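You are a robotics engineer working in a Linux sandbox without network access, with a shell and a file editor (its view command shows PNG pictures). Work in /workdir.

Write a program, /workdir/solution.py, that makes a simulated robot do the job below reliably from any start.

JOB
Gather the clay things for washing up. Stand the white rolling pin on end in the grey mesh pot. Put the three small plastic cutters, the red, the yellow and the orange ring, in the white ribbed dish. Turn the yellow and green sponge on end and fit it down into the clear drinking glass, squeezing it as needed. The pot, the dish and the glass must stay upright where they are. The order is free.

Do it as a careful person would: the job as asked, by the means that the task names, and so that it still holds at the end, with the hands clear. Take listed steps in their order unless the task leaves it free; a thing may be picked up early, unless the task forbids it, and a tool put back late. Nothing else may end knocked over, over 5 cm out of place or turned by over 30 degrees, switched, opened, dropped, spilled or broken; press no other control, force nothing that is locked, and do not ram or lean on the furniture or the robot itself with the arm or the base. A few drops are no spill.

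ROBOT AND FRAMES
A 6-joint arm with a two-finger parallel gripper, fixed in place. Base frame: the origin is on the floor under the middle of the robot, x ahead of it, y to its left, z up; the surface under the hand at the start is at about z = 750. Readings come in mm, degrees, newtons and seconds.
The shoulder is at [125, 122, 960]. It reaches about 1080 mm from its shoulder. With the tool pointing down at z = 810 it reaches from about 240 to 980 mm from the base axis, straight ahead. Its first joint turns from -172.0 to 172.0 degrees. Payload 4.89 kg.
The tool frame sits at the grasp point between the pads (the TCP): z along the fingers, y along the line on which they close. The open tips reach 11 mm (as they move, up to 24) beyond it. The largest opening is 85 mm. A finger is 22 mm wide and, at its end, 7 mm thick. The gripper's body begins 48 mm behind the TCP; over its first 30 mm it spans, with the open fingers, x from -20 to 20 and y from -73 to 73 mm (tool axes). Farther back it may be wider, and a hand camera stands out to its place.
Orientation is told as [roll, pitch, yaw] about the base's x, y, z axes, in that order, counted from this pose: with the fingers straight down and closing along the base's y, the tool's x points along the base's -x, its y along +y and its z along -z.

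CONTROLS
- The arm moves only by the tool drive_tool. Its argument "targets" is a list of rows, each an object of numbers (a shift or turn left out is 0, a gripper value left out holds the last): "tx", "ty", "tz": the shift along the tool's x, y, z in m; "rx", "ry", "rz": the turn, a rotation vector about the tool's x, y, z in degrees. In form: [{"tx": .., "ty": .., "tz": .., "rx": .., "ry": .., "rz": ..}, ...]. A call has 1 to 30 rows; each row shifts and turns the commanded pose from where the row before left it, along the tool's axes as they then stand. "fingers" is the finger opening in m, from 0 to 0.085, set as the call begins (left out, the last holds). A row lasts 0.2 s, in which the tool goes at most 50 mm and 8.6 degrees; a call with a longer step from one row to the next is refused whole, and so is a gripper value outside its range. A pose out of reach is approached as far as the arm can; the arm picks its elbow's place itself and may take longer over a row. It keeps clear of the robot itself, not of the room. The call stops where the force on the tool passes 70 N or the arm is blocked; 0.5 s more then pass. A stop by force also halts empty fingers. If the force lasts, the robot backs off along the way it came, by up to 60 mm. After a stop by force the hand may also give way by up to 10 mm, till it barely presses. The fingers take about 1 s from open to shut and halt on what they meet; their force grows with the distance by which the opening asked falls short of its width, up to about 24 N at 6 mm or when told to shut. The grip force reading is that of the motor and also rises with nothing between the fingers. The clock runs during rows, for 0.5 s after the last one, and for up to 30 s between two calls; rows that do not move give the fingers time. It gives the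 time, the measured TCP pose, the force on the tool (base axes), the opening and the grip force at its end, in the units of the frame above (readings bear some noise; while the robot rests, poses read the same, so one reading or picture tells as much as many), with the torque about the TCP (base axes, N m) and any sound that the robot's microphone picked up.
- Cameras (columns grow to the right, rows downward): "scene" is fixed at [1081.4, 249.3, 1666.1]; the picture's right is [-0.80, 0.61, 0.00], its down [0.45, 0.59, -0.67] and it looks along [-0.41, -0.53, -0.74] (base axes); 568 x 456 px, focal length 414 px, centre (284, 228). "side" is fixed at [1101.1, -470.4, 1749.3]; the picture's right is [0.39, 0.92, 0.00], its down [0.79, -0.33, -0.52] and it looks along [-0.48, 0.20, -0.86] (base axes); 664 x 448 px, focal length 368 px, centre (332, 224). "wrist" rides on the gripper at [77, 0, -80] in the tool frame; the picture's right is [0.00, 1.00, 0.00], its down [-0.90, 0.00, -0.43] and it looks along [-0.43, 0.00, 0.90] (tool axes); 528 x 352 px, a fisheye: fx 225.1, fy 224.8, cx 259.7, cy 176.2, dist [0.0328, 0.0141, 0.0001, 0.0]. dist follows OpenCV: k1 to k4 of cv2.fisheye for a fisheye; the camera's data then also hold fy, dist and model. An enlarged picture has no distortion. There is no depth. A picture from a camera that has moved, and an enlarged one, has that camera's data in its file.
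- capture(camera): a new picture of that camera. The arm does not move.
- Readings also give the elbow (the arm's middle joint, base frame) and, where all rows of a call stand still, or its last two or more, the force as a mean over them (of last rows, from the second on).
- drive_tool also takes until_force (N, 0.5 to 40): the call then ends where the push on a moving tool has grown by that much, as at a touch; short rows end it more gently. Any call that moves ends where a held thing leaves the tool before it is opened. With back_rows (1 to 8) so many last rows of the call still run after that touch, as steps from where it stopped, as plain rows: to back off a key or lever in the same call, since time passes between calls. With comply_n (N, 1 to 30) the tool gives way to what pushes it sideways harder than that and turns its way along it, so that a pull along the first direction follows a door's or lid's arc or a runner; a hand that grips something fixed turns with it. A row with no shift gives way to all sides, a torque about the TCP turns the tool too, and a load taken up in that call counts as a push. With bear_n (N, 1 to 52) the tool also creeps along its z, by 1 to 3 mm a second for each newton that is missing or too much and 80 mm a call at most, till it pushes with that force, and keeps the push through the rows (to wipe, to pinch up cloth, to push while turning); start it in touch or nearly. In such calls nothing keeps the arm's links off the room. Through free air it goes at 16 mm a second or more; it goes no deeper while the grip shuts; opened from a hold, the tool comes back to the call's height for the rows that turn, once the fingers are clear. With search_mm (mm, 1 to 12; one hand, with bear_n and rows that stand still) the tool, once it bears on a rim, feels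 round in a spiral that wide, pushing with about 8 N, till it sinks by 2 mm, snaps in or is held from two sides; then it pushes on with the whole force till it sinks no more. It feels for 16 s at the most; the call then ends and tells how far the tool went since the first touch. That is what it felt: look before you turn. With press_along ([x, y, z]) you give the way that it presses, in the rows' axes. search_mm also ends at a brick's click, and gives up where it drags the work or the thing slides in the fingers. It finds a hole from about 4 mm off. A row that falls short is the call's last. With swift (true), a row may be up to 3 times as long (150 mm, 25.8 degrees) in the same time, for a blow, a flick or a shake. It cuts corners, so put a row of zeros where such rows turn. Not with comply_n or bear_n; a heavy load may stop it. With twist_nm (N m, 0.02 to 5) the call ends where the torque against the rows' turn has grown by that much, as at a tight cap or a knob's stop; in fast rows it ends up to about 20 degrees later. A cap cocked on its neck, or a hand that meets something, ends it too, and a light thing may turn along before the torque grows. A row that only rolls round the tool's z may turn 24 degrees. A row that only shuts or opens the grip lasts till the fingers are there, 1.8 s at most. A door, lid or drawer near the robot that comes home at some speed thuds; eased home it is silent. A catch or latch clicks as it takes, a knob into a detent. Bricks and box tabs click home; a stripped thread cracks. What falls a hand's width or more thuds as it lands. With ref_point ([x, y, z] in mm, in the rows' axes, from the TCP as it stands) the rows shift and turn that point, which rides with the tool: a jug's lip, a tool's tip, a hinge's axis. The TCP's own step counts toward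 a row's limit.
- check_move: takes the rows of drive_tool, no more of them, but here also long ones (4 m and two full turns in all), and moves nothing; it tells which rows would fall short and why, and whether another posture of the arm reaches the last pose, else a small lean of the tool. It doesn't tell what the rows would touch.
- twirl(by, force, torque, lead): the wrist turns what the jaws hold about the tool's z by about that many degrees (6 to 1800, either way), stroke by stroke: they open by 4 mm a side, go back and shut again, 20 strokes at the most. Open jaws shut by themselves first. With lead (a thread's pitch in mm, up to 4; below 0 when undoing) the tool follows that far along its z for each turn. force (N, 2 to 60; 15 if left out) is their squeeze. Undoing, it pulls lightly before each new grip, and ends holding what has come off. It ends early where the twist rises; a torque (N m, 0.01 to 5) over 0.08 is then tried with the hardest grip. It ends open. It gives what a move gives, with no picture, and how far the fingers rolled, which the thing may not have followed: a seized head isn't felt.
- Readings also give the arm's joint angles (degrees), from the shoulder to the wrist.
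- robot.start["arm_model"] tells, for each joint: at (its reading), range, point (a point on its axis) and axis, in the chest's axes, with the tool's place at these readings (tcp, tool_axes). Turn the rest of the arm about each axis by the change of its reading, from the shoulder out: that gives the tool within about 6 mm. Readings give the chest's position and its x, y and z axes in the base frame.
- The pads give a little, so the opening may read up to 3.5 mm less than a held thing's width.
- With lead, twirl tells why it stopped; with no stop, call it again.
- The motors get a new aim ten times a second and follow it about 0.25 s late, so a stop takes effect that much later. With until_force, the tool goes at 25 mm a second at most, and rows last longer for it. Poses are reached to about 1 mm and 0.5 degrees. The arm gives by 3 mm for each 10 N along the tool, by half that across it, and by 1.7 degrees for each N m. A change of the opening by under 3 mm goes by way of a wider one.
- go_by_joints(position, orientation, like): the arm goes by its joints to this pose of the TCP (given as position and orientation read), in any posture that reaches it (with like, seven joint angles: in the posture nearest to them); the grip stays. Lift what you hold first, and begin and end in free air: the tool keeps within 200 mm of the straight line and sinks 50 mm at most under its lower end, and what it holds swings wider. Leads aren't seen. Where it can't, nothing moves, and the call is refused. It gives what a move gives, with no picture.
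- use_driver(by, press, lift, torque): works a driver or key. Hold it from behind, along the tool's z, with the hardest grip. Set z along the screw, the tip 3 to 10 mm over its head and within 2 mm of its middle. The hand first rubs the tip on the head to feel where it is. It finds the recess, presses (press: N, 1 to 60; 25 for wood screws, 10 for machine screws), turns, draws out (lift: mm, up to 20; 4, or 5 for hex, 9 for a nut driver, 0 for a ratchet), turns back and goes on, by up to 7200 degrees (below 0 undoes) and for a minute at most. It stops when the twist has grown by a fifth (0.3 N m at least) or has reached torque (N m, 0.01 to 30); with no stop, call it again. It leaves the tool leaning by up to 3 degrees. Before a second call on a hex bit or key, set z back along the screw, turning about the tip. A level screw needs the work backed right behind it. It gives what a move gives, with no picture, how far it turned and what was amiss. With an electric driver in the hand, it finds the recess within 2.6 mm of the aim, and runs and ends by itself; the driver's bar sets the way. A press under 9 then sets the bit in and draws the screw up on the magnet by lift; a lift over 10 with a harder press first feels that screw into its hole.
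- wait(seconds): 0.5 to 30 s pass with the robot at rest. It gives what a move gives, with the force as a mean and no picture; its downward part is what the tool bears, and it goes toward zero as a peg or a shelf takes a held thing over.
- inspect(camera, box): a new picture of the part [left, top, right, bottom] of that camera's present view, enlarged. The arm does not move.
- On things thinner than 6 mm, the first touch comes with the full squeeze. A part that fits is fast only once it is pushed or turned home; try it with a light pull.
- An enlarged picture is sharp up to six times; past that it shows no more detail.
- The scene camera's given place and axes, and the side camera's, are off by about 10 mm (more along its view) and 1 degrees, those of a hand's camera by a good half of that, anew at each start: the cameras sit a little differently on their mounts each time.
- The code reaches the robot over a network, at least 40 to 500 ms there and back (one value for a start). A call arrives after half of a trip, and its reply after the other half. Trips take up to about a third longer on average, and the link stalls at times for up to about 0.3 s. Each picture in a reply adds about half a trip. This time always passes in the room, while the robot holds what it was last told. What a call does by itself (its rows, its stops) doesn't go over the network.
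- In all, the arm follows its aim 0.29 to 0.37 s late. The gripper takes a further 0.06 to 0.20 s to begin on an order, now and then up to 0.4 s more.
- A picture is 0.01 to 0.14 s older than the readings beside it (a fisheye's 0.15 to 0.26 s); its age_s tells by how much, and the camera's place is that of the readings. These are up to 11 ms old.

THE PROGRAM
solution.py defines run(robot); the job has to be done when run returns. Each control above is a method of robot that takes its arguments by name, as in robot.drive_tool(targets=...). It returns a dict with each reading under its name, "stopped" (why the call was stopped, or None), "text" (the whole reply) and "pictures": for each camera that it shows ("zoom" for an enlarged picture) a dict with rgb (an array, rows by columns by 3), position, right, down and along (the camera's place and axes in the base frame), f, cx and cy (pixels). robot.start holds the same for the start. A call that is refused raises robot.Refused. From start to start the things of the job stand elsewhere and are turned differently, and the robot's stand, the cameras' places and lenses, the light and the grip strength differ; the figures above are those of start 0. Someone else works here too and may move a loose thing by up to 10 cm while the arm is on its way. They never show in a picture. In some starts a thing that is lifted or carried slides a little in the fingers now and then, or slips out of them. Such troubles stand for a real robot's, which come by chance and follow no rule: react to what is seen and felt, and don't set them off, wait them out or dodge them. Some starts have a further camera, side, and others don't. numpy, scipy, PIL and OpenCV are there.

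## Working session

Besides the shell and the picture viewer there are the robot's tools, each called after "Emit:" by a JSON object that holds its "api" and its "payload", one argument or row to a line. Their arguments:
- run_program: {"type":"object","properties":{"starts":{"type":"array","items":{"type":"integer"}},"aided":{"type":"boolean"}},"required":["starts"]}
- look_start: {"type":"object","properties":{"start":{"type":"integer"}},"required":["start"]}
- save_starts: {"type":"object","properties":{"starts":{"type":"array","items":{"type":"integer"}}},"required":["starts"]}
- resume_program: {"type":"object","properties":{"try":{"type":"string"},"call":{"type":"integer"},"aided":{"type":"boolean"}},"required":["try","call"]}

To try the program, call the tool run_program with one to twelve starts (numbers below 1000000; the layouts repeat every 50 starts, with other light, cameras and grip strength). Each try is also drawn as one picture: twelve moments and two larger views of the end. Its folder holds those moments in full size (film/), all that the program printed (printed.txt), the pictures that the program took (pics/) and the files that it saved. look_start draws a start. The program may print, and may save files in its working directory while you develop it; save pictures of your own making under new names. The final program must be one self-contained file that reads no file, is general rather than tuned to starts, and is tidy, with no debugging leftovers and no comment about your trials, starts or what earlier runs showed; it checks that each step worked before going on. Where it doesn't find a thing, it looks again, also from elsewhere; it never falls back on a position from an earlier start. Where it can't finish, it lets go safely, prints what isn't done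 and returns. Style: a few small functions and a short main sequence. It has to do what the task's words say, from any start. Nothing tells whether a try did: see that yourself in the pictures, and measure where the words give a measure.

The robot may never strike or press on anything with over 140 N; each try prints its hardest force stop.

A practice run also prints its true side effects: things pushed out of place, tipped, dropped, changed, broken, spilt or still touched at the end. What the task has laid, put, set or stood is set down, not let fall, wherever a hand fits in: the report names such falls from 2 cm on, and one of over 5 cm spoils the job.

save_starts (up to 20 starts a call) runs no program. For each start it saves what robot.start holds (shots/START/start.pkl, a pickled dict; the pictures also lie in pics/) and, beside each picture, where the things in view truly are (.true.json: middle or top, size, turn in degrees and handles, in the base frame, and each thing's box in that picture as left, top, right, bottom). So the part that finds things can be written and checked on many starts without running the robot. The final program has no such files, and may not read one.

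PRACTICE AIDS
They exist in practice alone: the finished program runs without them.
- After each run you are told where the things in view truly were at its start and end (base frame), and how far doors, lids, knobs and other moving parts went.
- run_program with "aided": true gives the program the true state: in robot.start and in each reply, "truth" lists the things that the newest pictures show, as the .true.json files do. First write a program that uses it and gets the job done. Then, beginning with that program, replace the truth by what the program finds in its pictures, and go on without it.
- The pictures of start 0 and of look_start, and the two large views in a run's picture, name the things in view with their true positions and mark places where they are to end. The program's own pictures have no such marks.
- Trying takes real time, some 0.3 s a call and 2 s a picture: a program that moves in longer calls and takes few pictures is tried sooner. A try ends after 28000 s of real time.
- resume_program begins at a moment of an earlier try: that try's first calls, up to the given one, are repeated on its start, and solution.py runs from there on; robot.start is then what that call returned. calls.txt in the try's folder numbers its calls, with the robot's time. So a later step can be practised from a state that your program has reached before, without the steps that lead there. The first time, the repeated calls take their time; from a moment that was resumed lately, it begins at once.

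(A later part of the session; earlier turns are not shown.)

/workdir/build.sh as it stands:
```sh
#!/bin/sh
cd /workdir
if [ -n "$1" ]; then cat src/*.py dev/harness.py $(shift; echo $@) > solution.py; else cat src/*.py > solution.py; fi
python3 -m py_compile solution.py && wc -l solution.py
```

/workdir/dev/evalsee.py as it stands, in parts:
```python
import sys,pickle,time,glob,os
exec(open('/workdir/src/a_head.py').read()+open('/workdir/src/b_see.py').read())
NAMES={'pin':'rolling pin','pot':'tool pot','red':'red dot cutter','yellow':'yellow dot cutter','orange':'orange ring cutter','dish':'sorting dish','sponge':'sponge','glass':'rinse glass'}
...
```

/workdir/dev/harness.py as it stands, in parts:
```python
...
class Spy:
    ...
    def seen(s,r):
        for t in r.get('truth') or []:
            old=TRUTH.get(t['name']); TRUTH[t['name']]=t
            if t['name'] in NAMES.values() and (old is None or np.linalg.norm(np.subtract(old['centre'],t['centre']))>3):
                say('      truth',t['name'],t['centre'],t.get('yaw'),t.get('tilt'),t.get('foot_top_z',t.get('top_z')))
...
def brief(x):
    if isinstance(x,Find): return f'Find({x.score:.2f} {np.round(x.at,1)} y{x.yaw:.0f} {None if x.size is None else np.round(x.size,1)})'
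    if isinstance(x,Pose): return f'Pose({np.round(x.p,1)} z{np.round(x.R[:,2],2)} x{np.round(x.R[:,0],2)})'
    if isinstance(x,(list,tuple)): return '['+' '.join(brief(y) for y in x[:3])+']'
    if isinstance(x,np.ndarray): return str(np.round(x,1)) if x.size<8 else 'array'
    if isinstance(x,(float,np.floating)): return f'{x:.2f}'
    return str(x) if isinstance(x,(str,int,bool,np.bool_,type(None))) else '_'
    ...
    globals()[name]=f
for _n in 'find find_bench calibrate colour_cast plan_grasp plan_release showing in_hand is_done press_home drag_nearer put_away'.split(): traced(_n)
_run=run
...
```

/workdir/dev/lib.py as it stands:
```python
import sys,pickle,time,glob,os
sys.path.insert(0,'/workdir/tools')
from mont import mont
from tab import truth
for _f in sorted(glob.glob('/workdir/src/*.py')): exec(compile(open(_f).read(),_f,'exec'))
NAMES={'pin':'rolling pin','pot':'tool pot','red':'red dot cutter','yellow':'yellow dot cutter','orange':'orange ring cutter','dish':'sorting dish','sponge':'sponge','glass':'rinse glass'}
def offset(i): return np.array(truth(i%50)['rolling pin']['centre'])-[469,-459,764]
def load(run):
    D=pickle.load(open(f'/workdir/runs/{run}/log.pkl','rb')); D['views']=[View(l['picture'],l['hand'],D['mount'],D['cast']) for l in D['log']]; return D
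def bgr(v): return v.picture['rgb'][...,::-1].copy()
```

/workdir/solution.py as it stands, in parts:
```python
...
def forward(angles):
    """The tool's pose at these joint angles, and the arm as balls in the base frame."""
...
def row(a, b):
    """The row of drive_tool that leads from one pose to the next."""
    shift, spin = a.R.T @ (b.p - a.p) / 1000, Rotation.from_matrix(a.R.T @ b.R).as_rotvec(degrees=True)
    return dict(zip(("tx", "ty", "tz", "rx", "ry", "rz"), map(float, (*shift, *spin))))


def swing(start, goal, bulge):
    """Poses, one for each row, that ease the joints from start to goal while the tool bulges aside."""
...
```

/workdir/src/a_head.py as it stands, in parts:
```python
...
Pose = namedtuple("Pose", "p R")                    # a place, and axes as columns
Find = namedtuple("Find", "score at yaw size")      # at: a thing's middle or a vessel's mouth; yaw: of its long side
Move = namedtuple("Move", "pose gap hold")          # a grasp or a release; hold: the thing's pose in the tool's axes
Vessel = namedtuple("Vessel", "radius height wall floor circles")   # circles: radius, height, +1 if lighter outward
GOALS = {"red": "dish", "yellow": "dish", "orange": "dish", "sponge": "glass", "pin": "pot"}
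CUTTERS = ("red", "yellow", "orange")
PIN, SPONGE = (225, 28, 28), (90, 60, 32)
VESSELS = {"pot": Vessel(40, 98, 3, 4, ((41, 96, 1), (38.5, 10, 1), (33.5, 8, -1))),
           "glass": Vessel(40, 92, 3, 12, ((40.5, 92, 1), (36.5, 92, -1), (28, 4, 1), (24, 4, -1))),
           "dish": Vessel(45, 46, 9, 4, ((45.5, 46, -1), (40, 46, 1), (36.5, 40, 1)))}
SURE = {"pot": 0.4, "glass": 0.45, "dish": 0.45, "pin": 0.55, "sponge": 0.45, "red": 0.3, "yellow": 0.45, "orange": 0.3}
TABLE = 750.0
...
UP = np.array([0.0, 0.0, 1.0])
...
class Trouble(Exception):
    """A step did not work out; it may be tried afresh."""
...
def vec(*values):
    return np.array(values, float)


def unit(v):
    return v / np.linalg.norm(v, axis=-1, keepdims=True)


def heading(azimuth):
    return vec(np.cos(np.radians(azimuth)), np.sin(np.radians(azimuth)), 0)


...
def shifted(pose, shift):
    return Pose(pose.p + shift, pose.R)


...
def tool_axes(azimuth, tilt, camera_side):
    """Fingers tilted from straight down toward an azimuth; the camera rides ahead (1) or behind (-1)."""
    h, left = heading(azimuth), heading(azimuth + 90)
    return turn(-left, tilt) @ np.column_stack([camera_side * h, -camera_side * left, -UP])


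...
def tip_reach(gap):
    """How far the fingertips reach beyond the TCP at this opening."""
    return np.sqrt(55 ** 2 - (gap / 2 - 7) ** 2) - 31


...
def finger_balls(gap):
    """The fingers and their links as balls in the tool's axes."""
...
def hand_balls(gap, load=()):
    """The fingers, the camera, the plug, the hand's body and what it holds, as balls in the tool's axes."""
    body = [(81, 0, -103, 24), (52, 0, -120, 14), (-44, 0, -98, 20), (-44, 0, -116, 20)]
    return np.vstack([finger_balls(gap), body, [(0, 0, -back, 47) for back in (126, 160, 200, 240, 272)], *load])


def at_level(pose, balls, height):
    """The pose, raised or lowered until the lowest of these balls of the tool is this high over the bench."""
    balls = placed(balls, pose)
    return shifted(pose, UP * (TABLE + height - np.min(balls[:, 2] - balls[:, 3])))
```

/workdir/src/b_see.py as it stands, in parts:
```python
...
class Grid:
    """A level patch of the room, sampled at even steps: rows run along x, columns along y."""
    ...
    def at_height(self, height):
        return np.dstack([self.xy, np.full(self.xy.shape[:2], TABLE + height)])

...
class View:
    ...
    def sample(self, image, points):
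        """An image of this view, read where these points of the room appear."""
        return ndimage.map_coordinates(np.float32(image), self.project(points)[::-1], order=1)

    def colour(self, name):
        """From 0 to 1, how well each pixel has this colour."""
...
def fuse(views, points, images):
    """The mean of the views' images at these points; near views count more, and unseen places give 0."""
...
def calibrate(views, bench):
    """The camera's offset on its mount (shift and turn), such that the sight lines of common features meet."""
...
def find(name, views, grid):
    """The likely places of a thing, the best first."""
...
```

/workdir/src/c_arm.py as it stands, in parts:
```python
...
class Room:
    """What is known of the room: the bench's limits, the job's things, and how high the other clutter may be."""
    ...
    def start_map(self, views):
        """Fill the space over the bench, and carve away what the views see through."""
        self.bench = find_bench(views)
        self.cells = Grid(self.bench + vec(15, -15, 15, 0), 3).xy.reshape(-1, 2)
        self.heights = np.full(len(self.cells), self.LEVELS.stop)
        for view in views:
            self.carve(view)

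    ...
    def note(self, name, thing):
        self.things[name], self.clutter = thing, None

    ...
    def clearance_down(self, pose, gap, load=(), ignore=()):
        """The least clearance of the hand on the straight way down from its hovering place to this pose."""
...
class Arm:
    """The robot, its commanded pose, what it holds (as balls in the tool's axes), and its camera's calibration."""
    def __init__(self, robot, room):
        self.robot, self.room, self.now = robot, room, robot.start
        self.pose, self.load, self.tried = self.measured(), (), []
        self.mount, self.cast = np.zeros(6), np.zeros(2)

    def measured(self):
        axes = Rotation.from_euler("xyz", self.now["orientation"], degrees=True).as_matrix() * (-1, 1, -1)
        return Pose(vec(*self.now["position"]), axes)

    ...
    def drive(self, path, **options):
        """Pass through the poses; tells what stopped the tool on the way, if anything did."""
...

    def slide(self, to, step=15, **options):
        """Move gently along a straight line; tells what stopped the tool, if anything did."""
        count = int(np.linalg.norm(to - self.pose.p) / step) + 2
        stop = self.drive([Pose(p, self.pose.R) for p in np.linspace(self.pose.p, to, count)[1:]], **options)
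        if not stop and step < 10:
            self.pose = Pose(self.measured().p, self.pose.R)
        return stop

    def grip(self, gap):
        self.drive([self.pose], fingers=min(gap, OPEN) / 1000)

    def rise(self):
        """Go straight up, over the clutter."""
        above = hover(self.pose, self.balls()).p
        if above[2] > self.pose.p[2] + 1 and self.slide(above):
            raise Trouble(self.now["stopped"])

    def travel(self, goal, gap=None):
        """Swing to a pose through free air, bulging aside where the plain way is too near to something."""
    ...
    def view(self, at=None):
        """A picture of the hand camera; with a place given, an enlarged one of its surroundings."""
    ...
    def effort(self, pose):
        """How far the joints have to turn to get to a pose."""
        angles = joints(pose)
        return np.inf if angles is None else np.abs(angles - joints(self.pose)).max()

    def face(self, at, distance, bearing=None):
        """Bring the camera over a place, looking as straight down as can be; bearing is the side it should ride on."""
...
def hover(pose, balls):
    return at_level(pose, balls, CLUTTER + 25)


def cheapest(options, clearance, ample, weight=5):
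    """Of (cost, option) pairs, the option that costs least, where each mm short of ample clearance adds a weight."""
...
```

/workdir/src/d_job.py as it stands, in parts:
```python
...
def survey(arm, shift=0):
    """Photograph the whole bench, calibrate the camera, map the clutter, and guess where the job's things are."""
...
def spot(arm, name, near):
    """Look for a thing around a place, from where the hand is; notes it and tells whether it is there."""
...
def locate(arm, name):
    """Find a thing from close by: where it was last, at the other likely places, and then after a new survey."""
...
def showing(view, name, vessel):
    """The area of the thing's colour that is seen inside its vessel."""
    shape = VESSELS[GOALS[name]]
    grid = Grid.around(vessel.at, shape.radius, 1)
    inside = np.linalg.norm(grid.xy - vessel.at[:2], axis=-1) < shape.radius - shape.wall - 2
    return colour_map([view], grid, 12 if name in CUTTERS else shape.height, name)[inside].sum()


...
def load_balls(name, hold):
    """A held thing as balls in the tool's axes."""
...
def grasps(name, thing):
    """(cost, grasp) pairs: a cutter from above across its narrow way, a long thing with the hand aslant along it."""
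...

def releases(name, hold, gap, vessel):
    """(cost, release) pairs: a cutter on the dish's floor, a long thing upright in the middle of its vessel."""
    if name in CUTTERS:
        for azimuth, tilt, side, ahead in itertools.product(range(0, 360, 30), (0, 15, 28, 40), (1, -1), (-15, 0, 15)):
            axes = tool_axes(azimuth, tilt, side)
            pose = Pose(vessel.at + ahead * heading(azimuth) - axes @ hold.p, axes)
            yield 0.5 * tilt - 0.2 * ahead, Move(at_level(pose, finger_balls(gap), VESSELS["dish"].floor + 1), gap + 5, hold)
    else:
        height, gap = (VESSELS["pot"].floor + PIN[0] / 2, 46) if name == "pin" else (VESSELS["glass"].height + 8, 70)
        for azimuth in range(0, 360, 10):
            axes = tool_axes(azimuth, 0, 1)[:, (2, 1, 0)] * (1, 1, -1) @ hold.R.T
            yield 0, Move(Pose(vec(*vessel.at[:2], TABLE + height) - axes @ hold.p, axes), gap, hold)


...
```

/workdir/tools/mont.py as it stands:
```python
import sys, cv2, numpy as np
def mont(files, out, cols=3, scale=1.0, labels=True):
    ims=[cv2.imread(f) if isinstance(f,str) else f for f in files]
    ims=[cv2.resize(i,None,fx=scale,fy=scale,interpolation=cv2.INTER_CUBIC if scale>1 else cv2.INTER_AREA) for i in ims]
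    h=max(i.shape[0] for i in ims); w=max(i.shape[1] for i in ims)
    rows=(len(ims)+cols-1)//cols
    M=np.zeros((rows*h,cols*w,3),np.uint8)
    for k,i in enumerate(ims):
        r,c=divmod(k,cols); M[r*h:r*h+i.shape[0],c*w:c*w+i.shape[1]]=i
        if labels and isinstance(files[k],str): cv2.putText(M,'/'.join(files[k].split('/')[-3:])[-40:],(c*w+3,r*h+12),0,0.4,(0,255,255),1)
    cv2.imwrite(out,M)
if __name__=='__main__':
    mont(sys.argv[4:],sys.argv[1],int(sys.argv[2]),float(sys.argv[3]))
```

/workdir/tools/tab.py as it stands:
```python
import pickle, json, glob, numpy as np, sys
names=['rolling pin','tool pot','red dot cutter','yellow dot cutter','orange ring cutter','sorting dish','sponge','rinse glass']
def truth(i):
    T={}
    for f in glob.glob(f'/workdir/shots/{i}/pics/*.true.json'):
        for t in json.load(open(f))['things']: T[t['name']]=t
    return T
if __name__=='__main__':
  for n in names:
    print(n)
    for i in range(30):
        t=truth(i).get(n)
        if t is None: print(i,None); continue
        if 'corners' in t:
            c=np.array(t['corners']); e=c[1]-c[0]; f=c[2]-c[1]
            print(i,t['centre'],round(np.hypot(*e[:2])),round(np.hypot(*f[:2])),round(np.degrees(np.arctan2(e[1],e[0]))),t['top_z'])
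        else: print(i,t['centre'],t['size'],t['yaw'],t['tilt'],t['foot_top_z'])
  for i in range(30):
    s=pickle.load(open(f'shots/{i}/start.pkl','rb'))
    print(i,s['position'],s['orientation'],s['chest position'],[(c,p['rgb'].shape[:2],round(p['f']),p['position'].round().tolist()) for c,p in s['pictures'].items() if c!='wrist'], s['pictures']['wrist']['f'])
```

```bash
cd /workdir && python3 - <<'E'
s=open('src/a_head.py').read()
s=s.replace('"dish": Vessel(45, 46, 9, 4,','"dish": Vessel(45, 46, 8.5, 8,')
open('src/a_head.py','w').write(s)
s=open('src/c_arm.py').read()
a=s.index('    def slide'); b=s.index('    def grip')
s=s[:a]+'''    def slide(self, to, step=15, **options):
        """Move gently along a straight line; tells what stopped the tool, if anything did."""
        start, axes = self.pose
        count = int(np.linalg.norm(to - start) / step) + 2
        stop = self.drive([Pose(p, axes) for p in np.linspace(start, to, count)[1:]], **options)
        reached = self.measured().p
        if not stop:
            self.pose = Pose(to + 0.2 * (reached - to), axes)
        elif "row's line" in stop:
            self.pose = Pose(start + unit(to - start) * (unit(to - start) @ (reached - start)), axes)
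        return stop

'''+s[b:]
s=s.replace('self.pose, self.load, self.tried = self.measured(), (), []','self.pose, self.load, self.grasps = self.measured(), (), []')
open('src/c_arm.py','w').write(s)

s=open('src/d_job.py').read()
a=s.index('def releases')
s=s[:a]+'''def releases(name, hold, gap, things):
    """(cost, release) pairs: a cutter on a free spot of the dish, a long thing upright in the middle of its vessel."""
    mouth, shape = things[GOALS[name]].at, VESSELS[GOALS[name]]
    if name in CUTTERS:
        for azimuth, tilt, side, ahead in itertools.product(range(0, 360, 30), (0, 15, 28, 40), (1, -1), (-12, 0, 13)):
            axes, place = tool_axes(azimuth, tilt, side), mouth + ahead * heading(azimuth)
            crowding = sum(max(0, 24 - np.linalg.norm((things[other].at - place)[:2])) for other in CUTTERS if other in things)
            pose = at_level(Pose(place - axes @ hold.p, axes), finger_balls(gap), shape.floor + 1)
            yield 0.4 * tilt - abs(ahead) + 2 * crowding, Move(pose, gap + 5, hold)
    else:
        height, gap = (shape.floor + PIN[0] / 2, 46) if name == "pin" else (shape.height + 8, 70)
        for azimuth in range(0, 360, 10):
            axes = np.column_stack([-UP, heading(azimuth - 90), -heading(azimuth)]) @ hold.R.T
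            yield 0, Move(Pose(vec(*mouth[:2], TABLE + height) - axes @ hold.p, axes), gap, hold)


def choose(arm, options, clearance, ample):
    """The best move, mindful also of the joints' travel and of grasps that were tried before."""
    def extra(pose):
        tried = sum(np.linalg.norm(pose.p - old.p) < 12 and np.trace(pose.R.T @ old.R) > 2.9 for old, _, _ in arm.grasps)
        return arm.effort(pose) / 20 + 25 * tried
    return cheapest([(cost + extra(move.pose), move) for cost, move in options], clearance, ample)


def plan_release(arm, name, hold, gap):
    room, load = arm.room, load_balls(name, hold)
    return choose(arm, releases(name, hold, gap, room.things),
                  lambda move: room.clearance_down(move.pose, move.gap, load, [name, *CUTTERS]), 2 if name in CUTTERS else 4)


def plan_grasp(arm, name):
    """A clear grasp, from which the thing can also be put where it belongs."""
    def clearance(move):
        clear = arm.room.clearance_down(move.pose, move.gap, ignore=[name])
        try:
            if clear > -2 and name not in CUTTERS:
                plan_release(arm, name, move.hold, move.gap)
        except Trouble:
            return -np.inf
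        return clear
    return choose(arm, grasps(name, arm.room.things[name]), clearance, 6 if name in CUTTERS else 12)


def plan_press(arm, name, height):
    """A pose with the tips of the shut fingers in the middle of a thing, this high over the bench."""
    middle, options = arm.room.things[name].at, []
    for azimuth, tilt, side in itertools.product(range(0, 360, 20), (0, 10, 20, 30, 40), (1, -1)):
        axes = tool_axes(azimuth, tilt, side)
        pose = Pose(middle - tip_reach(0) * axes[:, 2] + tilt / 6 * heading(azimuth), axes)
        options.append((tilt, Move(at_level(pose, finger_balls(0), height), 0, None)))
    return choose(arm, options, lambda move: arm.room.clearance_down(move.pose, 0, ignore=["sponge", name]), 12).pose


# ---------------------------------------------------------------- handling

def go_over(arm, move):
    arm.travel(hover(move.pose, hand_balls(move.gap, arm.load)), None if len(arm.load) else move.gap)


def line_up(arm, name, plan):
    """Hover over the planned move and look at the named thing from there, until it stays where it was seen."""
    for _ in range(4):
        before = arm.room.things[name].at
        go_over(arm, plan())
        if not spot(arm, name, before):
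            locate(arm, name)
        elif np.linalg.norm(arm.room.things[name].at - before) < 8:
            move = plan()
            go_over(arm, move)
            return move
    raise Trouble(f"the {name} does not stay in view")


def lower(arm, pose, beyond, force):
    """Go down to a pose, and beyond it, until the tool touches something; tells how far above the pose it ended."""
    if not arm.slide(pose.p + 20 * UP, 8, until_force=force + 1.5):
        arm.slide(pose.p - beyond * UP, 3, until_force=force)
    return arm.pose.p[2] - pose.p[2]


def is_held(arm, name):
    if name == "sponge":
        return arm.view().colour("sponge")[190:250, 245:275].mean() > 0.5
    return 5 < arm.gap < 34


def pick(arm, name):
    """Grip a thing and lift it over the clutter."""
    locate(arm, name)
    grasp = line_up(arm, name, lambda: plan_grasp(arm, name))
    arm.grasps.append(grasp)
    if lower(arm, grasp.pose, 0, 4) > 4:
        raise Trouble(f"the fingers met something on the way to the {name}")
    thing = arm.room.things.pop(name)
    arm.grip(thing.size[1] / 2 if name == "sponge" else 0)
    arm.load = load_balls(name, grasp.hold)
    arm.rise()
    if not is_held(arm, name):
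        raise Trouble(f"the {name} did not come along")


def note_let_go(arm, name):
    """The hand holds nothing any more; the thing is taken to be under where it was held."""
    size = {"pin": (50, 50, PIN[0]), "sponge": (SPONGE[1], SPONGE[1], SPONGE[0])}.get(name, (14, 14, 14))
    x, y, _ = arm.pose.p + arm.pose.R @ arm.grasps[-1].hold.p
    arm.room.note(name, Find(0, vec(x, y, TABLE + size[2] / 2), 0, size))
    arm.load = ()


def let_go(arm, name, gap):
    """Open the fingers, draw them back from a long thing along their length, and rise."""
    arm.grip(gap)
    note_let_go(arm, name)
    if name not in CUTTERS:
        arm.slide(arm.pose.p - 70 * arm.pose.R[:, 2])
    arm.rise()


def set_down(arm, name):
    """Lower the held thing into its vessel by touch, and let it go."""
    hold = arm.grasps[-1].hold
    release = line_up(arm, GOALS[name], lambda: plan_release(arm, name, hold, arm.gap))
    if not is_held(arm, name):
        raise Trouble(f"the {name} slipped out")
    beyond, force = (0, 5) if name == "sponge" else (12, 2.5)
    if lower(arm, release.pose, beyond, force) > 24:
        raise Trouble(f"the {name} met something on its way in")
    let_go(arm, name, release.gap)


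def press_home(arm):
    """Push the sponge down into the glass with shut fingers; tells whether it went all the way."""
    press = plan_press(arm, "glass", VESSELS["glass"].height + 4)
    arm.travel(shifted(press, 80 * UP), 0)
    short = lower(arm, press, 0, 8)
    arm.slide(press.p + 80 * UP)
    return short < 15


def recover(arm, name):
    """Get the hand free and over the clutter; what it still holds goes back where it was taken from."""
    arm.rise()
    if len(arm.load) and is_held(arm, name):
        grasp = arm.grasps[-1]
        go_over(arm, grasp)
        lower(arm, grasp.pose, 5, 3)
        let_go(arm, name, grasp.gap)
    elif len(arm.load):
        note_let_go(arm, name)


def is_in(arm, name):
    """Whether the thing is seen in its vessel."""
    vessel = GOALS[name]
    arm.face(arm.room.things[vessel].at, 330 if name == "pin" else 230)
    spot(arm, vessel, arm.room.things[vessel].at)
    return showing(arm.view(), name, arm.room.things[vessel]) > 30


def put_away(arm, name):
    """Bring a thing to its vessel, trying afresh after any trouble; tells whether it is there."""
    for _ in range(4):
        try:
            pick(arm, name)
            set_down(arm, name)
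        except Trouble as trouble:
            print(trouble)
            recover(arm, name)
        if is_in(arm, name):
            return name != "sponge" or press_home(arm)
    return False


def run(robot):
    arm = Arm(robot, Room())
    arm.grip(0)
    survey(arm)
    for name in VESSELS:
        locate(arm, name)
    for name in GOALS:
        if not put_away(arm, name):
            print("not done", name)
'''
open('src/d_job.py','w').write(s)
E
sed -i "s/is_done press_home/is_in is_held press_home/" dev/harness.py
sed -i "s/    if isinstance(x,np.ndarray): return/    if isinstance(x,(int,np.integer)): return str(x)\n    if isinstance(x,np.ndarray): return/" dev/harness.py
./build.sh dev; cat > scratch/prof.py <<'E'
exec(open('/workdir/dev/lib.py').read())
import cProfile,pstats
D=load('011_start14'); V=D['views'][1:9]
def f():
    calibrate(V,(250,1200,*D['bench'][2:])); r=Room(); r.start_map(V)
    for n in SURE: find(n,V,Grid(r.bench,4 if n in('pin','sponge') else 2))
cProfile.run('f()','/tmp/p'); pstats.Stats('/tmp/p').sort_stats('cumtime').print_stats(16)
E
python3 scratch/prof.py | tail -22 | cut -c1-150
```

```text
896 solution.py
   Ordered by: cumulative time
   List reduced from 311 to 16 due to restriction <16>

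   ncalls  tottime  percall  cumtime  percall filename:lineno(function)
        1    0.000    0.000   39.465   39.465 {built-in method builtins.exec}
        1    0.000    0.000   39.465   39.465 <string>:1(<module>)
        1    0.003    0.003   39.465   39.465 /workdir/scratch/prof.py:4(f)
        8    0.003    0.000   33.055    4.132 /workdir/src/b_see.py:214(find)
        3    0.002    0.001   25.180    8.393 /workdir/src/b_see.py:159(find_vessel)
     83/3    0.142    0.002   25.143    8.381 {built-in method builtins.sum}
       83    0.004    0.000   25.042    0.302 /workdir/src/b_see.py:162(<genexpr>)
       80    0.171    0.002   25.006    0.313 /workdir/src/b_see.py:146(circle_score)
      363    0.013    0.000   21.014    0.058 /workdir/src/b_see.py:96(match)
      363   21.000    0.058   21.000    0.058 {filter2D}
      472    0.085    0.000   12.338    0.026 /workdir/src/b_see.py:67(sample)
      240    0.009    0.000   11.974    0.050 /workdir/src/b_see.py:156(<genexpr>)
      472    5.777    0.012    7.186    0.015 /workdir/src/b_see.py:44(project)
        1    0.063    0.063    4.779    4.779 /workdir/src/b_see.py:100(calibrate)
      472    4.712    0.010    4.712    0.010 {built-in method scipy.ndimage._nd_image.geometric_transform}
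```

Emit:
{"api": "run_program", "payload": {
  "starts": [14],
  "aided": true
}}

```text
start 14: the program ran to its end; ended at 410 s after 149 calls; force stops 0; side effects: none; picture: runs/012_start14/film.png
truly, at the start (base frame, mm): rolling pin middle [519.0, -459.0, 764.0], turned 41.0 degrees; tool pot middle [380.0, -460.0, 799.0], turned -90.0 degrees; red dot cutter middle [524.0, -293.0, 756.0], turned -90.0 degrees; sorting dish middle [869.0, -311.0, 773.0], turned 131.0 degrees; yellow dot cutter middle [531.0, -316.0, 756.0], turned -105.0 degrees; orange ring cutter middle [357.0, -295.0, 755.0], turned 95.0 degrees; sponge middle [957.0, 143.0, 766.0]; rinse glass middle [863.0, -64.0, 796.0], turned 116.0 degrees; oval steel scraper middle [395.0, -351.0, 752.0], turned 8.0 degrees; black clay patty middle [396.0, -307.0, 753.0]; ball stylus middle [520.0, -503.0, 755.0], turned 41.0 degrees; needle tool middle [556.0, -504.0, 754.0], turned 25.0 degrees; daisy charm middle [371.0, -179.0, 758.0], turned -90.0 degrees; chain-nose pliers middle [586.0, -540.0, 756.0], turned -90.0 degrees; daisy charm middle [364.0, -162.0, 758.0], turned -90.0 degrees; two-flower charm middle [382.0, -164.0, 758.0], turned -150.0 degrees
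truly, at the end (base frame, mm): rolling pin middle [519.0, -459.0, 764.0], turned 41.0 degrees; tool pot middle [380.0, -460.0, 799.0], turned -90.0 degrees; red dot cutter middle [878.0, -328.0, 764.0], turned -61.0 degrees; sorting dish middle [869.0, -311.0, 773.0], turned 131.0 degrees; yellow dot cutter middle [868.0, -297.0, 764.0], turned -86.0 degrees; orange ring cutter middle [861.0, -325.0, 763.0], turned 158.0 degrees; sponge middle [957.0, 143.0, 766.0]; rinse glass middle [863.0, -64.0, 796.0], turned 116.0 degrees; ball stylus middle [520.0, -503.0, 755.0], turned 41.0 degrees; oval steel scraper middle [395.0, -351.0, 752.0], turned 8.0 degrees; needle tool middle [556.0, -504.0, 754.0], turned 25.0 degrees; black clay patty middle [396.0, -307.0, 753.0]; chain-nose pliers middle [586.0, -540.0, 756.0], turned -90.0 degrees; dark purple clay offcut middle [586.0, -253.0, 775.0]; wrapped purple clay block middle [592.0, -261.0, 760.0], turned -86.0 degrees; resin brush middle [645.0, -370.0, 755.0], turned 88.0 degrees
truly, parts that move: UV lamp start key slides from 0 (shut) to 2 (open) mm: -0 at the start, -0 to -0 on the way, -0 at the end; UV lamp drawer slides from 0 (shut) to 85 (open) mm: 0 at the start, 0 to 0 on the way, 0 at the end; pliers handle turns from 0 (shut) to 14 (open) degrees: -0 at the start, -0 to -0 on the way, -0 at the end; dial turns from 0 (shut) to 355 (open) degrees: 0 at the start, 0 to 0 on the way, 0 at the end
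the fingers met something on the way to the sponge
the fingers met something on the way to the sponge
the fingers met something on the way to the sponge
the fingers met something on the way to the sponge
not done sponge
the fingers met something on the way to the pin
```

```bash
cd /workdir && n=$(grep -n "is_in orange" runs/012_start14/log.txt | cut -d: -f1); tail -n +$n runs/012_start14/log.txt | grep -v "plan_release\|capture" | cut -c1-200 | (head -16; echo ...; tail -24)
```

```text
  >> is_in orange = True
  >> put_away orange = True
95 t245.2 cpu0.3 rows17  [911.5, 217.3, 940.7] [0, 15, 120] F [-0.6, 0.4, -0.1] gap 23.3 0.1  
  >> find sponge = [Find(0.90 [956.5 142.  766. ] y112 [90 60 32]) Find(0.59 [944.5 137.5 780. ] y112 [90 32 60]) Find(0.56 [946. 166. 795.] y22 [60 32 90])]
  >> plan_grasp sponge = [Pose([948.1 162.3 776. ] z[ 0.27 -0.65 -0.71] x[ 0.27 -0.65  0.71]) 76 Pose([ 8.5 -0.  22.6] z[-0.71  0.    0.71] x[ 0.71 -0.    0.71])]
97 t253.3 cpu4.8 rows7 {'fingers': 0.076} [948.1, 163.2, 897.9] [0, 45, 113] F [0.4, 0.3, 0.1] gap 76.1 0.0  
  >> find sponge = [Find(0.89 [957.  142.5 766. ] y112 [90 60 32]) Find(0.59 [943.5 142.5 780. ] y112 [90 32 60]) Find(0.54 [946.5 144.  795. ] y112 [60 32 90])]
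  >> plan_grasp sponge = [Pose([948.6 162.8 776.7] z[ 0.25 -0.59 -0.77] x[ 0.29 -0.71  0.64]) 76 Pose([10.  -0.  22.3] z[-0.64  0.    0.77] x[ 0.77 -0.    0.64])]
99 t260.0 cpu4.2 rows4 {'fingers': 0.076} [948.3, 163.2, 898.4] [0, 40, 112] F [0.1, -0.5, 0.1] gap 76.1 0.1  
100 t265.1 cpu0.0 rows13 {'until_force': 5.5} [948.6, 161.8, 797.4] [0, 40, 112] F [-0.6, 0.0, -0.1] gap 76.1 0.0  
101 t267.6 cpu0.0 rows7 {'until_force': 4} [948.9, 163.4, 782.8] [0, 40, 113] F [0.0, 0.2, 0.5] gap 76.1 0.0 stopped in row 7: the force on the tool changed by as much as was asked; the commanded pose
102 t270.4 cpu0.0 rows8  [948.8, 163.5, 897.7] [0, 40, 112] F [0.7, -0.2, 0.0] gap 76.1 0.2  
103 t273.2 cpu0.1 rows8  [862.5, 16.8, 974.1] [0, 15, 90] F [-0.2, 0.8, -1.1] gap 76.1 0.1  
  >> find glass = [Find(0.67 [861.5 -64.5 842. ] y0 None) Find(0.17 [ 723.5 -201.   842. ] y0 None) Find(0.15 [935. -45. 842.] y0 None)]
  >> showing sponge = 0.89
  >> is_in sponge = False
...
132 t361.6 cpu4.5 rows4 {'fingers': 0.076} [949.9, 163.1, 914.3] [1, 59, 114] F [0.4, 0.6, 0.1] gap 76.1 0.0  
133 t364.9 cpu0.0 rows13 {'until_force': 5.5} [949.2, 163.9, 862.1] [1, 59, 114] F [0.4, 0.4, -0.7] gap 76.1 0.0  
134 t368.5 cpu0.0 rows12 {'until_force': 4} [948.9, 164.5, 829.1] [1, 59, 114] F [0.1, 0.2, -0.7] gap 76.1 0.1  
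135 t371.2 cpu0.0 rows8  [949.4, 162.5, 940.2] [1, 59, 114] F [0.6, -0.2, -0.5] gap 76.1 0.2  
136 t374.6 cpu0.1 rows11  [864.5, 15.2, 1006.2] [1, 14, 90] F [-0.4, 0.3, 0.2] gap 76.1 0.0  
  >> find glass = [Find(0.63 [863.  -64.5 842. ] y0 None) Find(0.16 [ 743.  -223.5  842. ] y0 None) Find(0.15 [704.  -61.5 842. ] y0 None)]
  >> showing sponge = 0.00
  >> is_in sponge = False
  >> put_away sponge = False
139 t381.5 cpu0.3 rows19  [597.4, -419.0, 969.8] [2, 15, 31] F [-0.2, 0.6, 0.7] gap 76.1 0.1  
  >> find pin = [Find(0.84 [ 520.  -457.5  764. ] y40 [225  28  28]) Find(0.48 [ 404.5 -244.5  764. ] y0 [225  28  28])]
  >> plan_grasp pin = [Pose([ 531.4 -447.8  776.7] z[-0.49 -0.42 -0.77] x[-0.58 -0.5   0.64]) 39 Pose([ 3.3  0.  19.3] z[-0.64  0.    0.77] x[0.77 0.   0.64])]
141 t387.8 cpu3.0 rows7 {'fingers': 0.039} [535.9, -450.2, 932.6] [1, 40, 42] F [-0.9, 0.2, -0.2] gap 39.4 0.1  
  >> find pin = [Find(0.86 [ 519.5 -458.   764. ] y40 [225  28  28]) Find(0.44 [ 638. -674.  764.] y0 [225  28  28])]
  >> plan_grasp pin = [Pose([ 530.9 -448.3  776.7] z[-0.49 -0.42 -0.77] x[-0.58 -0.5   0.64]) 39 Pose([ 3.3  0.  19.3] z[-0.64  0.    0.77] x[0.77 0.   0.64])]
143 t394.0 cpu3.6 rows4 {'fingers': 0.039} [535.9, -450.2, 932.6] [1, 40, 42] F [0.6, -0.2, -0.4] gap 39.4 0.0  
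144 t399.5 cpu0.0 rows14 {'until_force': 5.5} [535.2, -447.7, 825.2] [2, 40, 42] F [-0.2, -0.3, -0.4] gap 39.4 0.0  
145 t402.4 cpu0.0 rows9 {'until_force': 4} [533.4, -447.6, 802.0] [2, 40, 42] F [0.7, -0.7, 0.3] gap 39.4 0.1  
146 t405.4 cpu0.0 rows9  [535.0, -449.7, 923.0] [1, 40, 42] F [1.1, 0.3, 0.3] gap 39.4 0.0  
147 t408.2 cpu0.1 rows8  [464.7, -417.5, 1095.8] [1, 15, 31] F [0.5, -0.5, -0.6] gap 39.4 0.1  
  >> find pot = [Find(0.37 [ 379.5 -459.5  848. ] y0 None) Find(0.22 [ 283.5 -330.5  848. ] y0 None) Find(0.22 [ 240.  -462.5  848. ] y0 None)]
  >> showing pin = 554.39
  >> is_in pin = True
  >> put_away pin = True
```

```bash
cd /workdir && grep -E "^(10[0-9]|11[0-9]|12[0-9]|13[0-3]) t" runs/012_start14/log.txt | cut -c1-420; grep -n "^101 \|^11[0-4] " runs/012_start14/calls.txt
```

```text
100 t265.1 cpu0.0 rows13 {'until_force': 5.5} [948.6, 161.8, 797.4] [0, 40, 112] F [-0.6, 0.0, -0.1] gap 76.1 0.0  
101 t267.6 cpu0.0 rows7 {'until_force': 4} [948.9, 163.4, 782.8] [0, 40, 113] F [0.0, 0.2, 0.5] gap 76.1 0.0 stopped in row 7: the force on the tool changed by as much as was asked; the commanded pose now lies on the ro 
102 t270.4 cpu0.0 rows8  [948.8, 163.5, 897.7] [0, 40, 112] F [0.7, -0.2, 0.0] gap 76.1 0.2  
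103 t273.2 cpu0.1 rows8  [862.5, 16.8, 974.1] [0, 15, 90] F [-0.2, 0.8, -1.1] gap 76.1 0.1  
106 t278.2 cpu0.3 rows9  [911.7, 220.0, 942.1] [0, 15, 120] F [-0.5, 0.4, 0.0] gap 76.1 0.1  
108 t287.1 cpu5.1 rows10 {'fingers': 0.076} [948.5, 164.7, 897.0] [0, 59, 113] F [0.4, -0.1, -0.4] gap 76.1 0.1  
110 t294.1 cpu4.3 rows4 {'fingers': 0.076} [948.5, 163.5, 897.3] [0, 59, 113] F [0.2, 0.4, -0.5] gap 76.1 0.1  
111 t296.7 cpu0.0 rows13 {'until_force': 5.5} [948.4, 164.6, 861.6] [0, 59, 113] F [0.3, 0.5, 1.0] gap 76.1 0.0  
112 t300.3 cpu0.0 rows12 {'until_force': 4} [947.4, 164.5, 828.0] [0, 59, 113] F [0.1, 0.0, 0.0] gap 76.1 0.1  
113 t303.0 cpu0.0 rows8  [949.1, 162.4, 941.4] [0, 58, 113] F [-0.4, -0.4, 0.3] gap 76.1 0.1  
114 t306.4 cpu0.1 rows11  [864.1, 15.5, 1006.5] [1, 14, 90] F [0.1, -0.5, 0.1] gap 76.1 0.1  
117 t311.3 cpu0.3 rows9  [912.6, 219.7, 976.4] [0, 14, 120] F [-0.4, 0.5, 0.6] gap 76.1 0.1  
119 t319.6 cpu5.1 rows7 {'fingers': 0.076} [949.0, 163.8, 931.9] [0, 39, 113] F [0.3, 0.4, 0.5] gap 76.1 0.0  
121 t327.0 cpu4.8 rows4 {'fingers': 0.076} [949.0, 162.1, 931.9] [0, 39, 113] F [-1.3, 0.0, -0.2] gap 76.1 0.0  
122 t332.3 cpu0.0 rows13 {'until_force': 5.5} [947.1, 164.4, 831.9] [0, 39, 113] F [0.5, -0.1, 0.2] gap 76.1 0.1  
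123 t335.4 cpu0.0 rows10 {'until_force': 4} [947.2, 163.8, 804.7] [0, 39, 113] F [-0.2, 0.0, 1.0] gap 76.1 0.0  
124 t338.1 cpu0.0 rows8  [948.2, 160.9, 919.3] [0, 39, 113] F [0.1, -0.2, 0.3] gap 76.1 0.1  
125 t341.0 cpu0.0 rows8  [864.3, 16.6, 988.4] [1, 14, 90] F [0.2, 0.4, -0.2] gap 76.1 0.0  
128 t345.6 cpu0.3 rows8  [912.2, 217.8, 959.2] [0, 14, 120] F [-0.2, -0.1, -0.7] gap 76.1 0.1  
130 t354.5 cpu5.0 rows10 {'fingers': 0.076} [949.2, 162.1, 913.7] [1, 59, 114] F [0.3, 0.3, 0.2] gap 76.1 0.0  
132 t361.6 cpu4.5 rows4 {'fingers': 0.076} [949.9, 163.1, 914.3] [1, 59, 114] F [0.4, 0.6, 0.1] gap 76.1 0.0  
133 t364.9 cpu0.0 rows13 {'until_force': 5.5} [949.2, 163.9, 862.1] [1, 59, 114] F [0.4, 0.4, -0.7] gap 76.1 0.0  
101:101 267.6 s drive_tool
110:110 294.1 s drive_tool
111:111 296.7 s drive_tool
112:112 300.3 s drive_tool
113:113 303.0 s drive_tool
114:114 306.4 s drive_tool
```

```bash
cd /workdir && cat > /tmp/t.py <<'E'
def run(robot):
    arm=Arm(robot,Room()); print(robot.start['joint angles'])
    arm.slide(arm.pose.p-100*UP,8,until_force=5.5); print(arm.now['text'])
E
cat src/*.py /tmp/t.py > solution.py; ls runs/012_start14; python3 tools/mont.py scratch/m.png 2 1.5 runs/012_start14/pics/09[6-9]_wrist.png
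```

```text
calls.txt
film
film.png
log.pkl
log.txt
pics
printed.txt
solution.py
```

Emit:
{"api": "resume_program", "payload": {
  "try": "runs/012_start14",
  "call": 110
}}

```text
start 14: the program ran to its end; ended at 290 s after 1 calls; force stops 0; side effects: none; picture: runs/013_start14/film.png
truly, at the start (base frame, mm): rolling pin middle [519.0, -459.0, 764.0], turned 41.0 degrees; tool pot middle [380.0, -460.0, 799.0], turned -90.0 degrees; red dot cutter middle [524.0, -293.0, 756.0], turned -90.0 degrees; sorting dish middle [869.0, -311.0, 773.0], turned 131.0 degrees; yellow dot cutter middle [531.0, -316.0, 756.0], turned -105.0 degrees; orange ring cutter middle [357.0, -295.0, 755.0], turned 95.0 degrees; sponge middle [957.0, 143.0, 766.0]; rinse glass middle [863.0, -64.0, 796.0], turned 116.0 degrees; oval steel scraper middle [395.0, -351.0, 752.0], turned 8.0 degrees; black clay patty middle [396.0, -307.0, 753.0]; ball stylus middle [520.0, -503.0, 755.0], turned 41.0 degrees; needle tool middle [556.0, -504.0, 754.0], turned 25.0 degrees; daisy charm middle [371.0, -179.0, 758.0], turned -90.0 degrees; chain-nose pliers middle [586.0, -540.0, 756.0], turned -90.0 degrees; daisy charm middle [364.0, -162.0, 758.0], turned -90.0 degrees; two-flower charm middle [382.0, -164.0, 758.0], turned -150.0 degrees
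truly, at the end (base frame, mm): rolling pin middle [519.0, -459.0, 764.0], turned 41.0 degrees; tool pot middle [380.0, -460.0, 799.0], turned -90.0 degrees; red dot cutter middle [878.0, -326.0, 764.0], turned -60.0 degrees; sorting dish middle [869.0, -311.0, 773.0], turned 131.0 degrees; yellow dot cutter middle [868.0, -297.0, 764.0], turned -86.0 degrees; orange ring cutter middle [859.0, -326.0, 763.0], turned 159.0 degrees; sponge middle [957.0, 143.0, 766.0]; rinse glass middle [863.0, -64.0, 796.0], turned 116.0 degrees; bead jar lid middle [850.0, 202.0, 816.0], turned -98.0 degrees; bead jar middle [850.0, 202.0, 784.0], turned -98.0 degrees; findings jar lid middle [805.0, 258.0, 801.0], turned -98.0 degrees; findings jar middle [805.0, 258.0, 776.0], turned -98.0 degrees; gift box middle [1050.0, -50.0, 763.0], turned -90.0 degrees; baked white round middle [713.0, 31.0, 751.0], turned -90.0 degrees; baked white round middle [681.0, 36.0, 751.0], turned -90.0 degrees; baked white round middle [696.0, 6.0, 751.0], turned -90.0 degrees
truly, parts that move: UV lamp start key slides from 0 (shut) to 2 (open) mm: -0 at the start, -0 to -0 on the way, -0 at the end; UV lamp drawer slides from 0 (shut) to 85 (open) mm: 0 at the start, 0 to 0 on the way, 0 at the end; pliers handle turns from 0 (shut) to 14 (open) degrees: -0 at the start, -0 to -0 on the way, -0 at the end; dial turns from 0 (shut) to 355 (open) degrees: 0 at the start, 0 to 0 on the way, 0 at the end
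[14.9, 69.5, 0.0, 36.7, 119.1, 148.0, -105.3]
clock: 290.3
position: [948.5, 164.1, 864.3]
orientation: [0.4, 58.9, 113.3]
ft_force: [0.8, 0.9, 0.2]
ft_torque: [-0.02, 0.02, 0.0]
finger_gap: 75.9
finger_force: 0.2
joint angles: [15.0, 71.8, 0.0, 37.0, 121.4, 148.0, -105.1]
elbow: [449.3, 109.5, 1093.2]
out of reach, approached as far as the arm can: row 5 (row 5: the arm would meet the robot's body; short by 7.0 mm and 0.0 degrees)
joints allow a turn about the tool's z of: [140.0, 0.0]
chest position: [0.2, 0.0, 960.1]
chest axes: [[1.0, 0.0, 0.0], [0.0, 1.0, 0.0], [0.0, 0.0, 1.0]]
```

```bash
cd /workdir && cat > /tmp/t.py <<'E'
def run(robot):
    arm=Arm(robot,Room()); print(robot.start['text'])
    robot.capture(camera='wrist'); robot.capture(camera='scene')
    for i in range(2):
        arm.slide(arm.pose.p-8*UP,2,until_force=4); print(arm.now['position'],arm.now['ft_force'],arm.now['ft_torque'],arm.now['stopped'])
    arm.slide(arm.pose.p+150*UP)
    first=True
    for gap in (85,20):
      arm.grip(gap)
      for q in ([0,30,80,60],[0,30,80,110],[0,30,80,160],[0,20,110,200]):
        out=[]
        for q6 in (-150,-100,-50,0,50,100,150):
            arm.drive(swing(arm.pose,forward(vec(*q,100,q6))[0],vec(0,0,0))) if False else 0
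            path=[arm.pose]+[forward(vec(*q,q5,q6))[0] for q5 in (90,110,125,130,135,140,145,150,155,160)]
            r=robot.check_move(targets=[row(a,b) for a,b in zip(path,path[1:])])
            if first: print(r['text']); first=False
            import re
            out.append(re.findall(r'row (\d+): (.{30})',r['text'])[:1])
        print(gap,q,out)
E
cat src/*.py /tmp/t.py > solution.py
```

```text
(no output)
```

Emit:
{"api": "resume_program", "payload": {
  "try": "runs/012_start14",
  "call": 101
}}

```text
start 14: the program ran to its end; ended at 300 s after 63 calls; force stops 0; side effects: none; picture: runs/014_start14/film.png
truly, at the start (base frame, mm): rolling pin middle [519.0, -459.0, 764.0], turned 41.0 degrees; tool pot middle [380.0, -460.0, 799.0], turned -90.0 degrees; red dot cutter middle [524.0, -293.0, 756.0], turned -90.0 degrees; sorting dish middle [869.0, -311.0, 773.0], turned 131.0 degrees; yellow dot cutter middle [531.0, -316.0, 756.0], turned -105.0 degrees; orange ring cutter middle [357.0, -295.0, 755.0], turned 95.0 degrees; sponge middle [957.0, 143.0, 766.0]; rinse glass middle [863.0, -64.0, 796.0], turned 116.0 degrees; oval steel scraper middle [395.0, -351.0, 752.0], turned 8.0 degrees; black clay patty middle [396.0, -307.0, 753.0]; ball stylus middle [520.0, -503.0, 755.0], turned 41.0 degrees; needle tool middle [556.0, -504.0, 754.0], turned 25.0 degrees; daisy charm middle [371.0, -179.0, 758.0], turned -90.0 degrees; chain-nose pliers middle [586.0, -540.0, 756.0], turned -90.0 degrees; daisy charm middle [364.0, -162.0, 758.0], turned -90.0 degrees; two-flower charm middle [382.0, -164.0, 758.0], turned -150.0 degrees
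truly, at the end (base frame, mm): rolling pin middle [519.0, -459.0, 764.0], turned 41.0 degrees; tool pot middle [380.0, -460.0, 799.0], turned -90.0 degrees; red dot cutter middle [878.0, -326.0, 764.0], turned -60.0 degrees; sorting dish middle [869.0, -311.0, 773.0], turned 131.0 degrees; yellow dot cutter middle [868.0, -297.0, 764.0], turned -86.0 degrees; orange ring cutter middle [859.0, -326.0, 763.0], turned 159.0 degrees; sponge middle [957.0, 143.0, 766.0]; rinse glass middle [863.0, -64.0, 796.0], turned 116.0 degrees; bead jar lid middle [848.0, 203.0, 816.0], turned -98.0 degrees; bead jar middle [848.0, 203.0, 784.0], turned -98.0 degrees; findings jar lid middle [805.0, 258.0, 801.0], turned -98.0 degrees; findings jar middle [805.0, 258.0, 776.0], turned -98.0 degrees; gift box middle [1050.0, -50.0, 763.0], turned -90.0 degrees; baked white round middle [713.0, 31.0, 751.0], turned -90.0 degrees; baked white round middle [681.0, 36.0, 751.0], turned -90.0 degrees; baked white round middle [696.0, 6.0, 751.0], turned -90.0 degrees
truly, parts that move: UV lamp start key slides from 0 (shut) to 2 (open) mm: -0 at the start, -0 to -0 on the way, -0 at the end; UV lamp drawer slides from 0 (shut) to 85 (open) mm: 0 at the start, 0 to 0 on the way, 0 at the end; pliers handle turns from 0 (shut) to 14 (open) degrees: -0 at the start, -0 to -0 on the way, -0 at the end; dial turns from 0 (shut) to 355 (open) degrees: 0 at the start, 0 to 0 on the way, 0 at the end
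xes: [[1.0, 0.0, 0.0], [0.0, 1.0, 0.0], [0.0, 0.0, 1.0]]
stopped in row 7: the force on the tool changed by as much as was asked; the commanded pose now lies on the row's line, as far along as the tool got
[948.9, 163.0, 780.5] [0.5, 0.6, 1.2] [0.04, 0.11, 0.02] stopped in row 4: the force on the tool changed by as much as was asked; the commanded pose now lies on the row's line, as far along as the tool got
[948.6, 162.6, 778.9] [0.5, -0.2, -0.2] [0.02, 0.04, 0.0] stopped in row 5: the force on the tool changed by as much as was asked; the commanded pose now lies on the row's line, as far along as the tool got
would fall short: row 9, 10 (row 9: the arm would meet the robot's body; short by 8.0 mm and 2.0 degrees; no clear posture reaches the last pose from here; it does with the tool turned by [14.0, -3.0, -5.0] degrees about the base axes)
85 [0, 30, 80, 60] [[('9', "the arm would meet the robot's")], [('9', "the arm would meet the robot's")], [], [], [('9', "the arm would meet the robot's")], [('1', 'joint 6 at its end (1 is at th')], [('1', 'joint 6 at its end (1 is at th')]]
85 [0, 30, 80, 110] [[('8', "the arm would meet the robot's")], [('8', "the arm would meet the robot's")], [], [], [('8', "the arm would meet the robot's")], [('1', 'joint 6 at its end (1 is at th')], [('1', 'joint 6 at its end (1 is at th')]]
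85 [0, 30, 80, 160] [[('10', "the arm would meet the robot's")], [('8', "the arm would meet the robot's")], [], [], [('8', "the arm would meet the robot's")], [('1', 'joint 6 at its end (1 is at th')], [('1', 'joint 6 at its end (1 is at th')]]
85 [0, 20, 110, 200] [[('10', "the arm would meet the robot's")], [('9', "the arm would meet the robot's")], [], [], [('1', 'joint 6 at its end (1 is at th')], [('1', 'joint 6 at its end (1 is at th')], [('1', 'joint 6 at its end (1 is at th')]]
20 [0, 30, 80, 60] [[], [], [], [], [], [('1', 'joint 6 at its end (1 is at th')], [('1', 'joint 6 at its end (1 is at th')]]
20 [0, 30, 80, 110] [[], [('10', "the arm would meet the robot's")], [], [], [('10', "the arm would meet the robot's")], [('1', 'joint 6 at its end (1 is at th')], [('1', 'joint 6 at its end (1 is at th')]]
20 [0, 30, 80, 160] [[], [('10', "the arm would meet the robot's")], [], [], [], [('1', 'joint 6 at its end (1 is at th')], [('1', 'joint 6 at its end (1 is at th')]]
20 [0, 20, 110, 200] [[], [], [], [], [('1', 'joint 6 at its end (1 is at th')], [('1', 'joint 6 at its end (1 is at th')], [('1', 'joint 6 at its end (1 is at th')]]
```

```bash
cd /workdir && cat > scratch/hm.py <<'E'
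exec(open('/workdir/dev/lib.py').read())
D=load('012_start14'); V=D['views'][1:9]
g=Grid((320,1170,-610,440),3); ims=[]
rgb=np.dstack([fuse(V,g.at_height(0),[v.picture['rgb'][...,k] for v in V]) for k in (2,1,0)]).astype('u1')
cm=lambda H:cv2.applyColorMap(np.uint8(H*3),cv2.COLORMAP_TURBO)
solid=np.array([np.max([v.sample(v.wood,g.at_height(h)) for v in V],axis=0)<0.7 for h in range(0,75,5)])
H1=np.cumprod(solid,0).sum(0)*5; H2=(solid*np.arange(5,80,5)[:,None,None]).max(0)
mont([rgb,cm(H1),cm(H2)],'scratch/m.png',3,1.8)
w=[np.where(v.wood[...,None],bgr(v)//2+np.uint8([0,100,0]),bgr(v))*(v.free[...,None]>0).astype('u1') for v in V]
mont(w,'scratch/m2.png',3,1)
E
python3 scratch/hm.py
```

```text
(no output)
```

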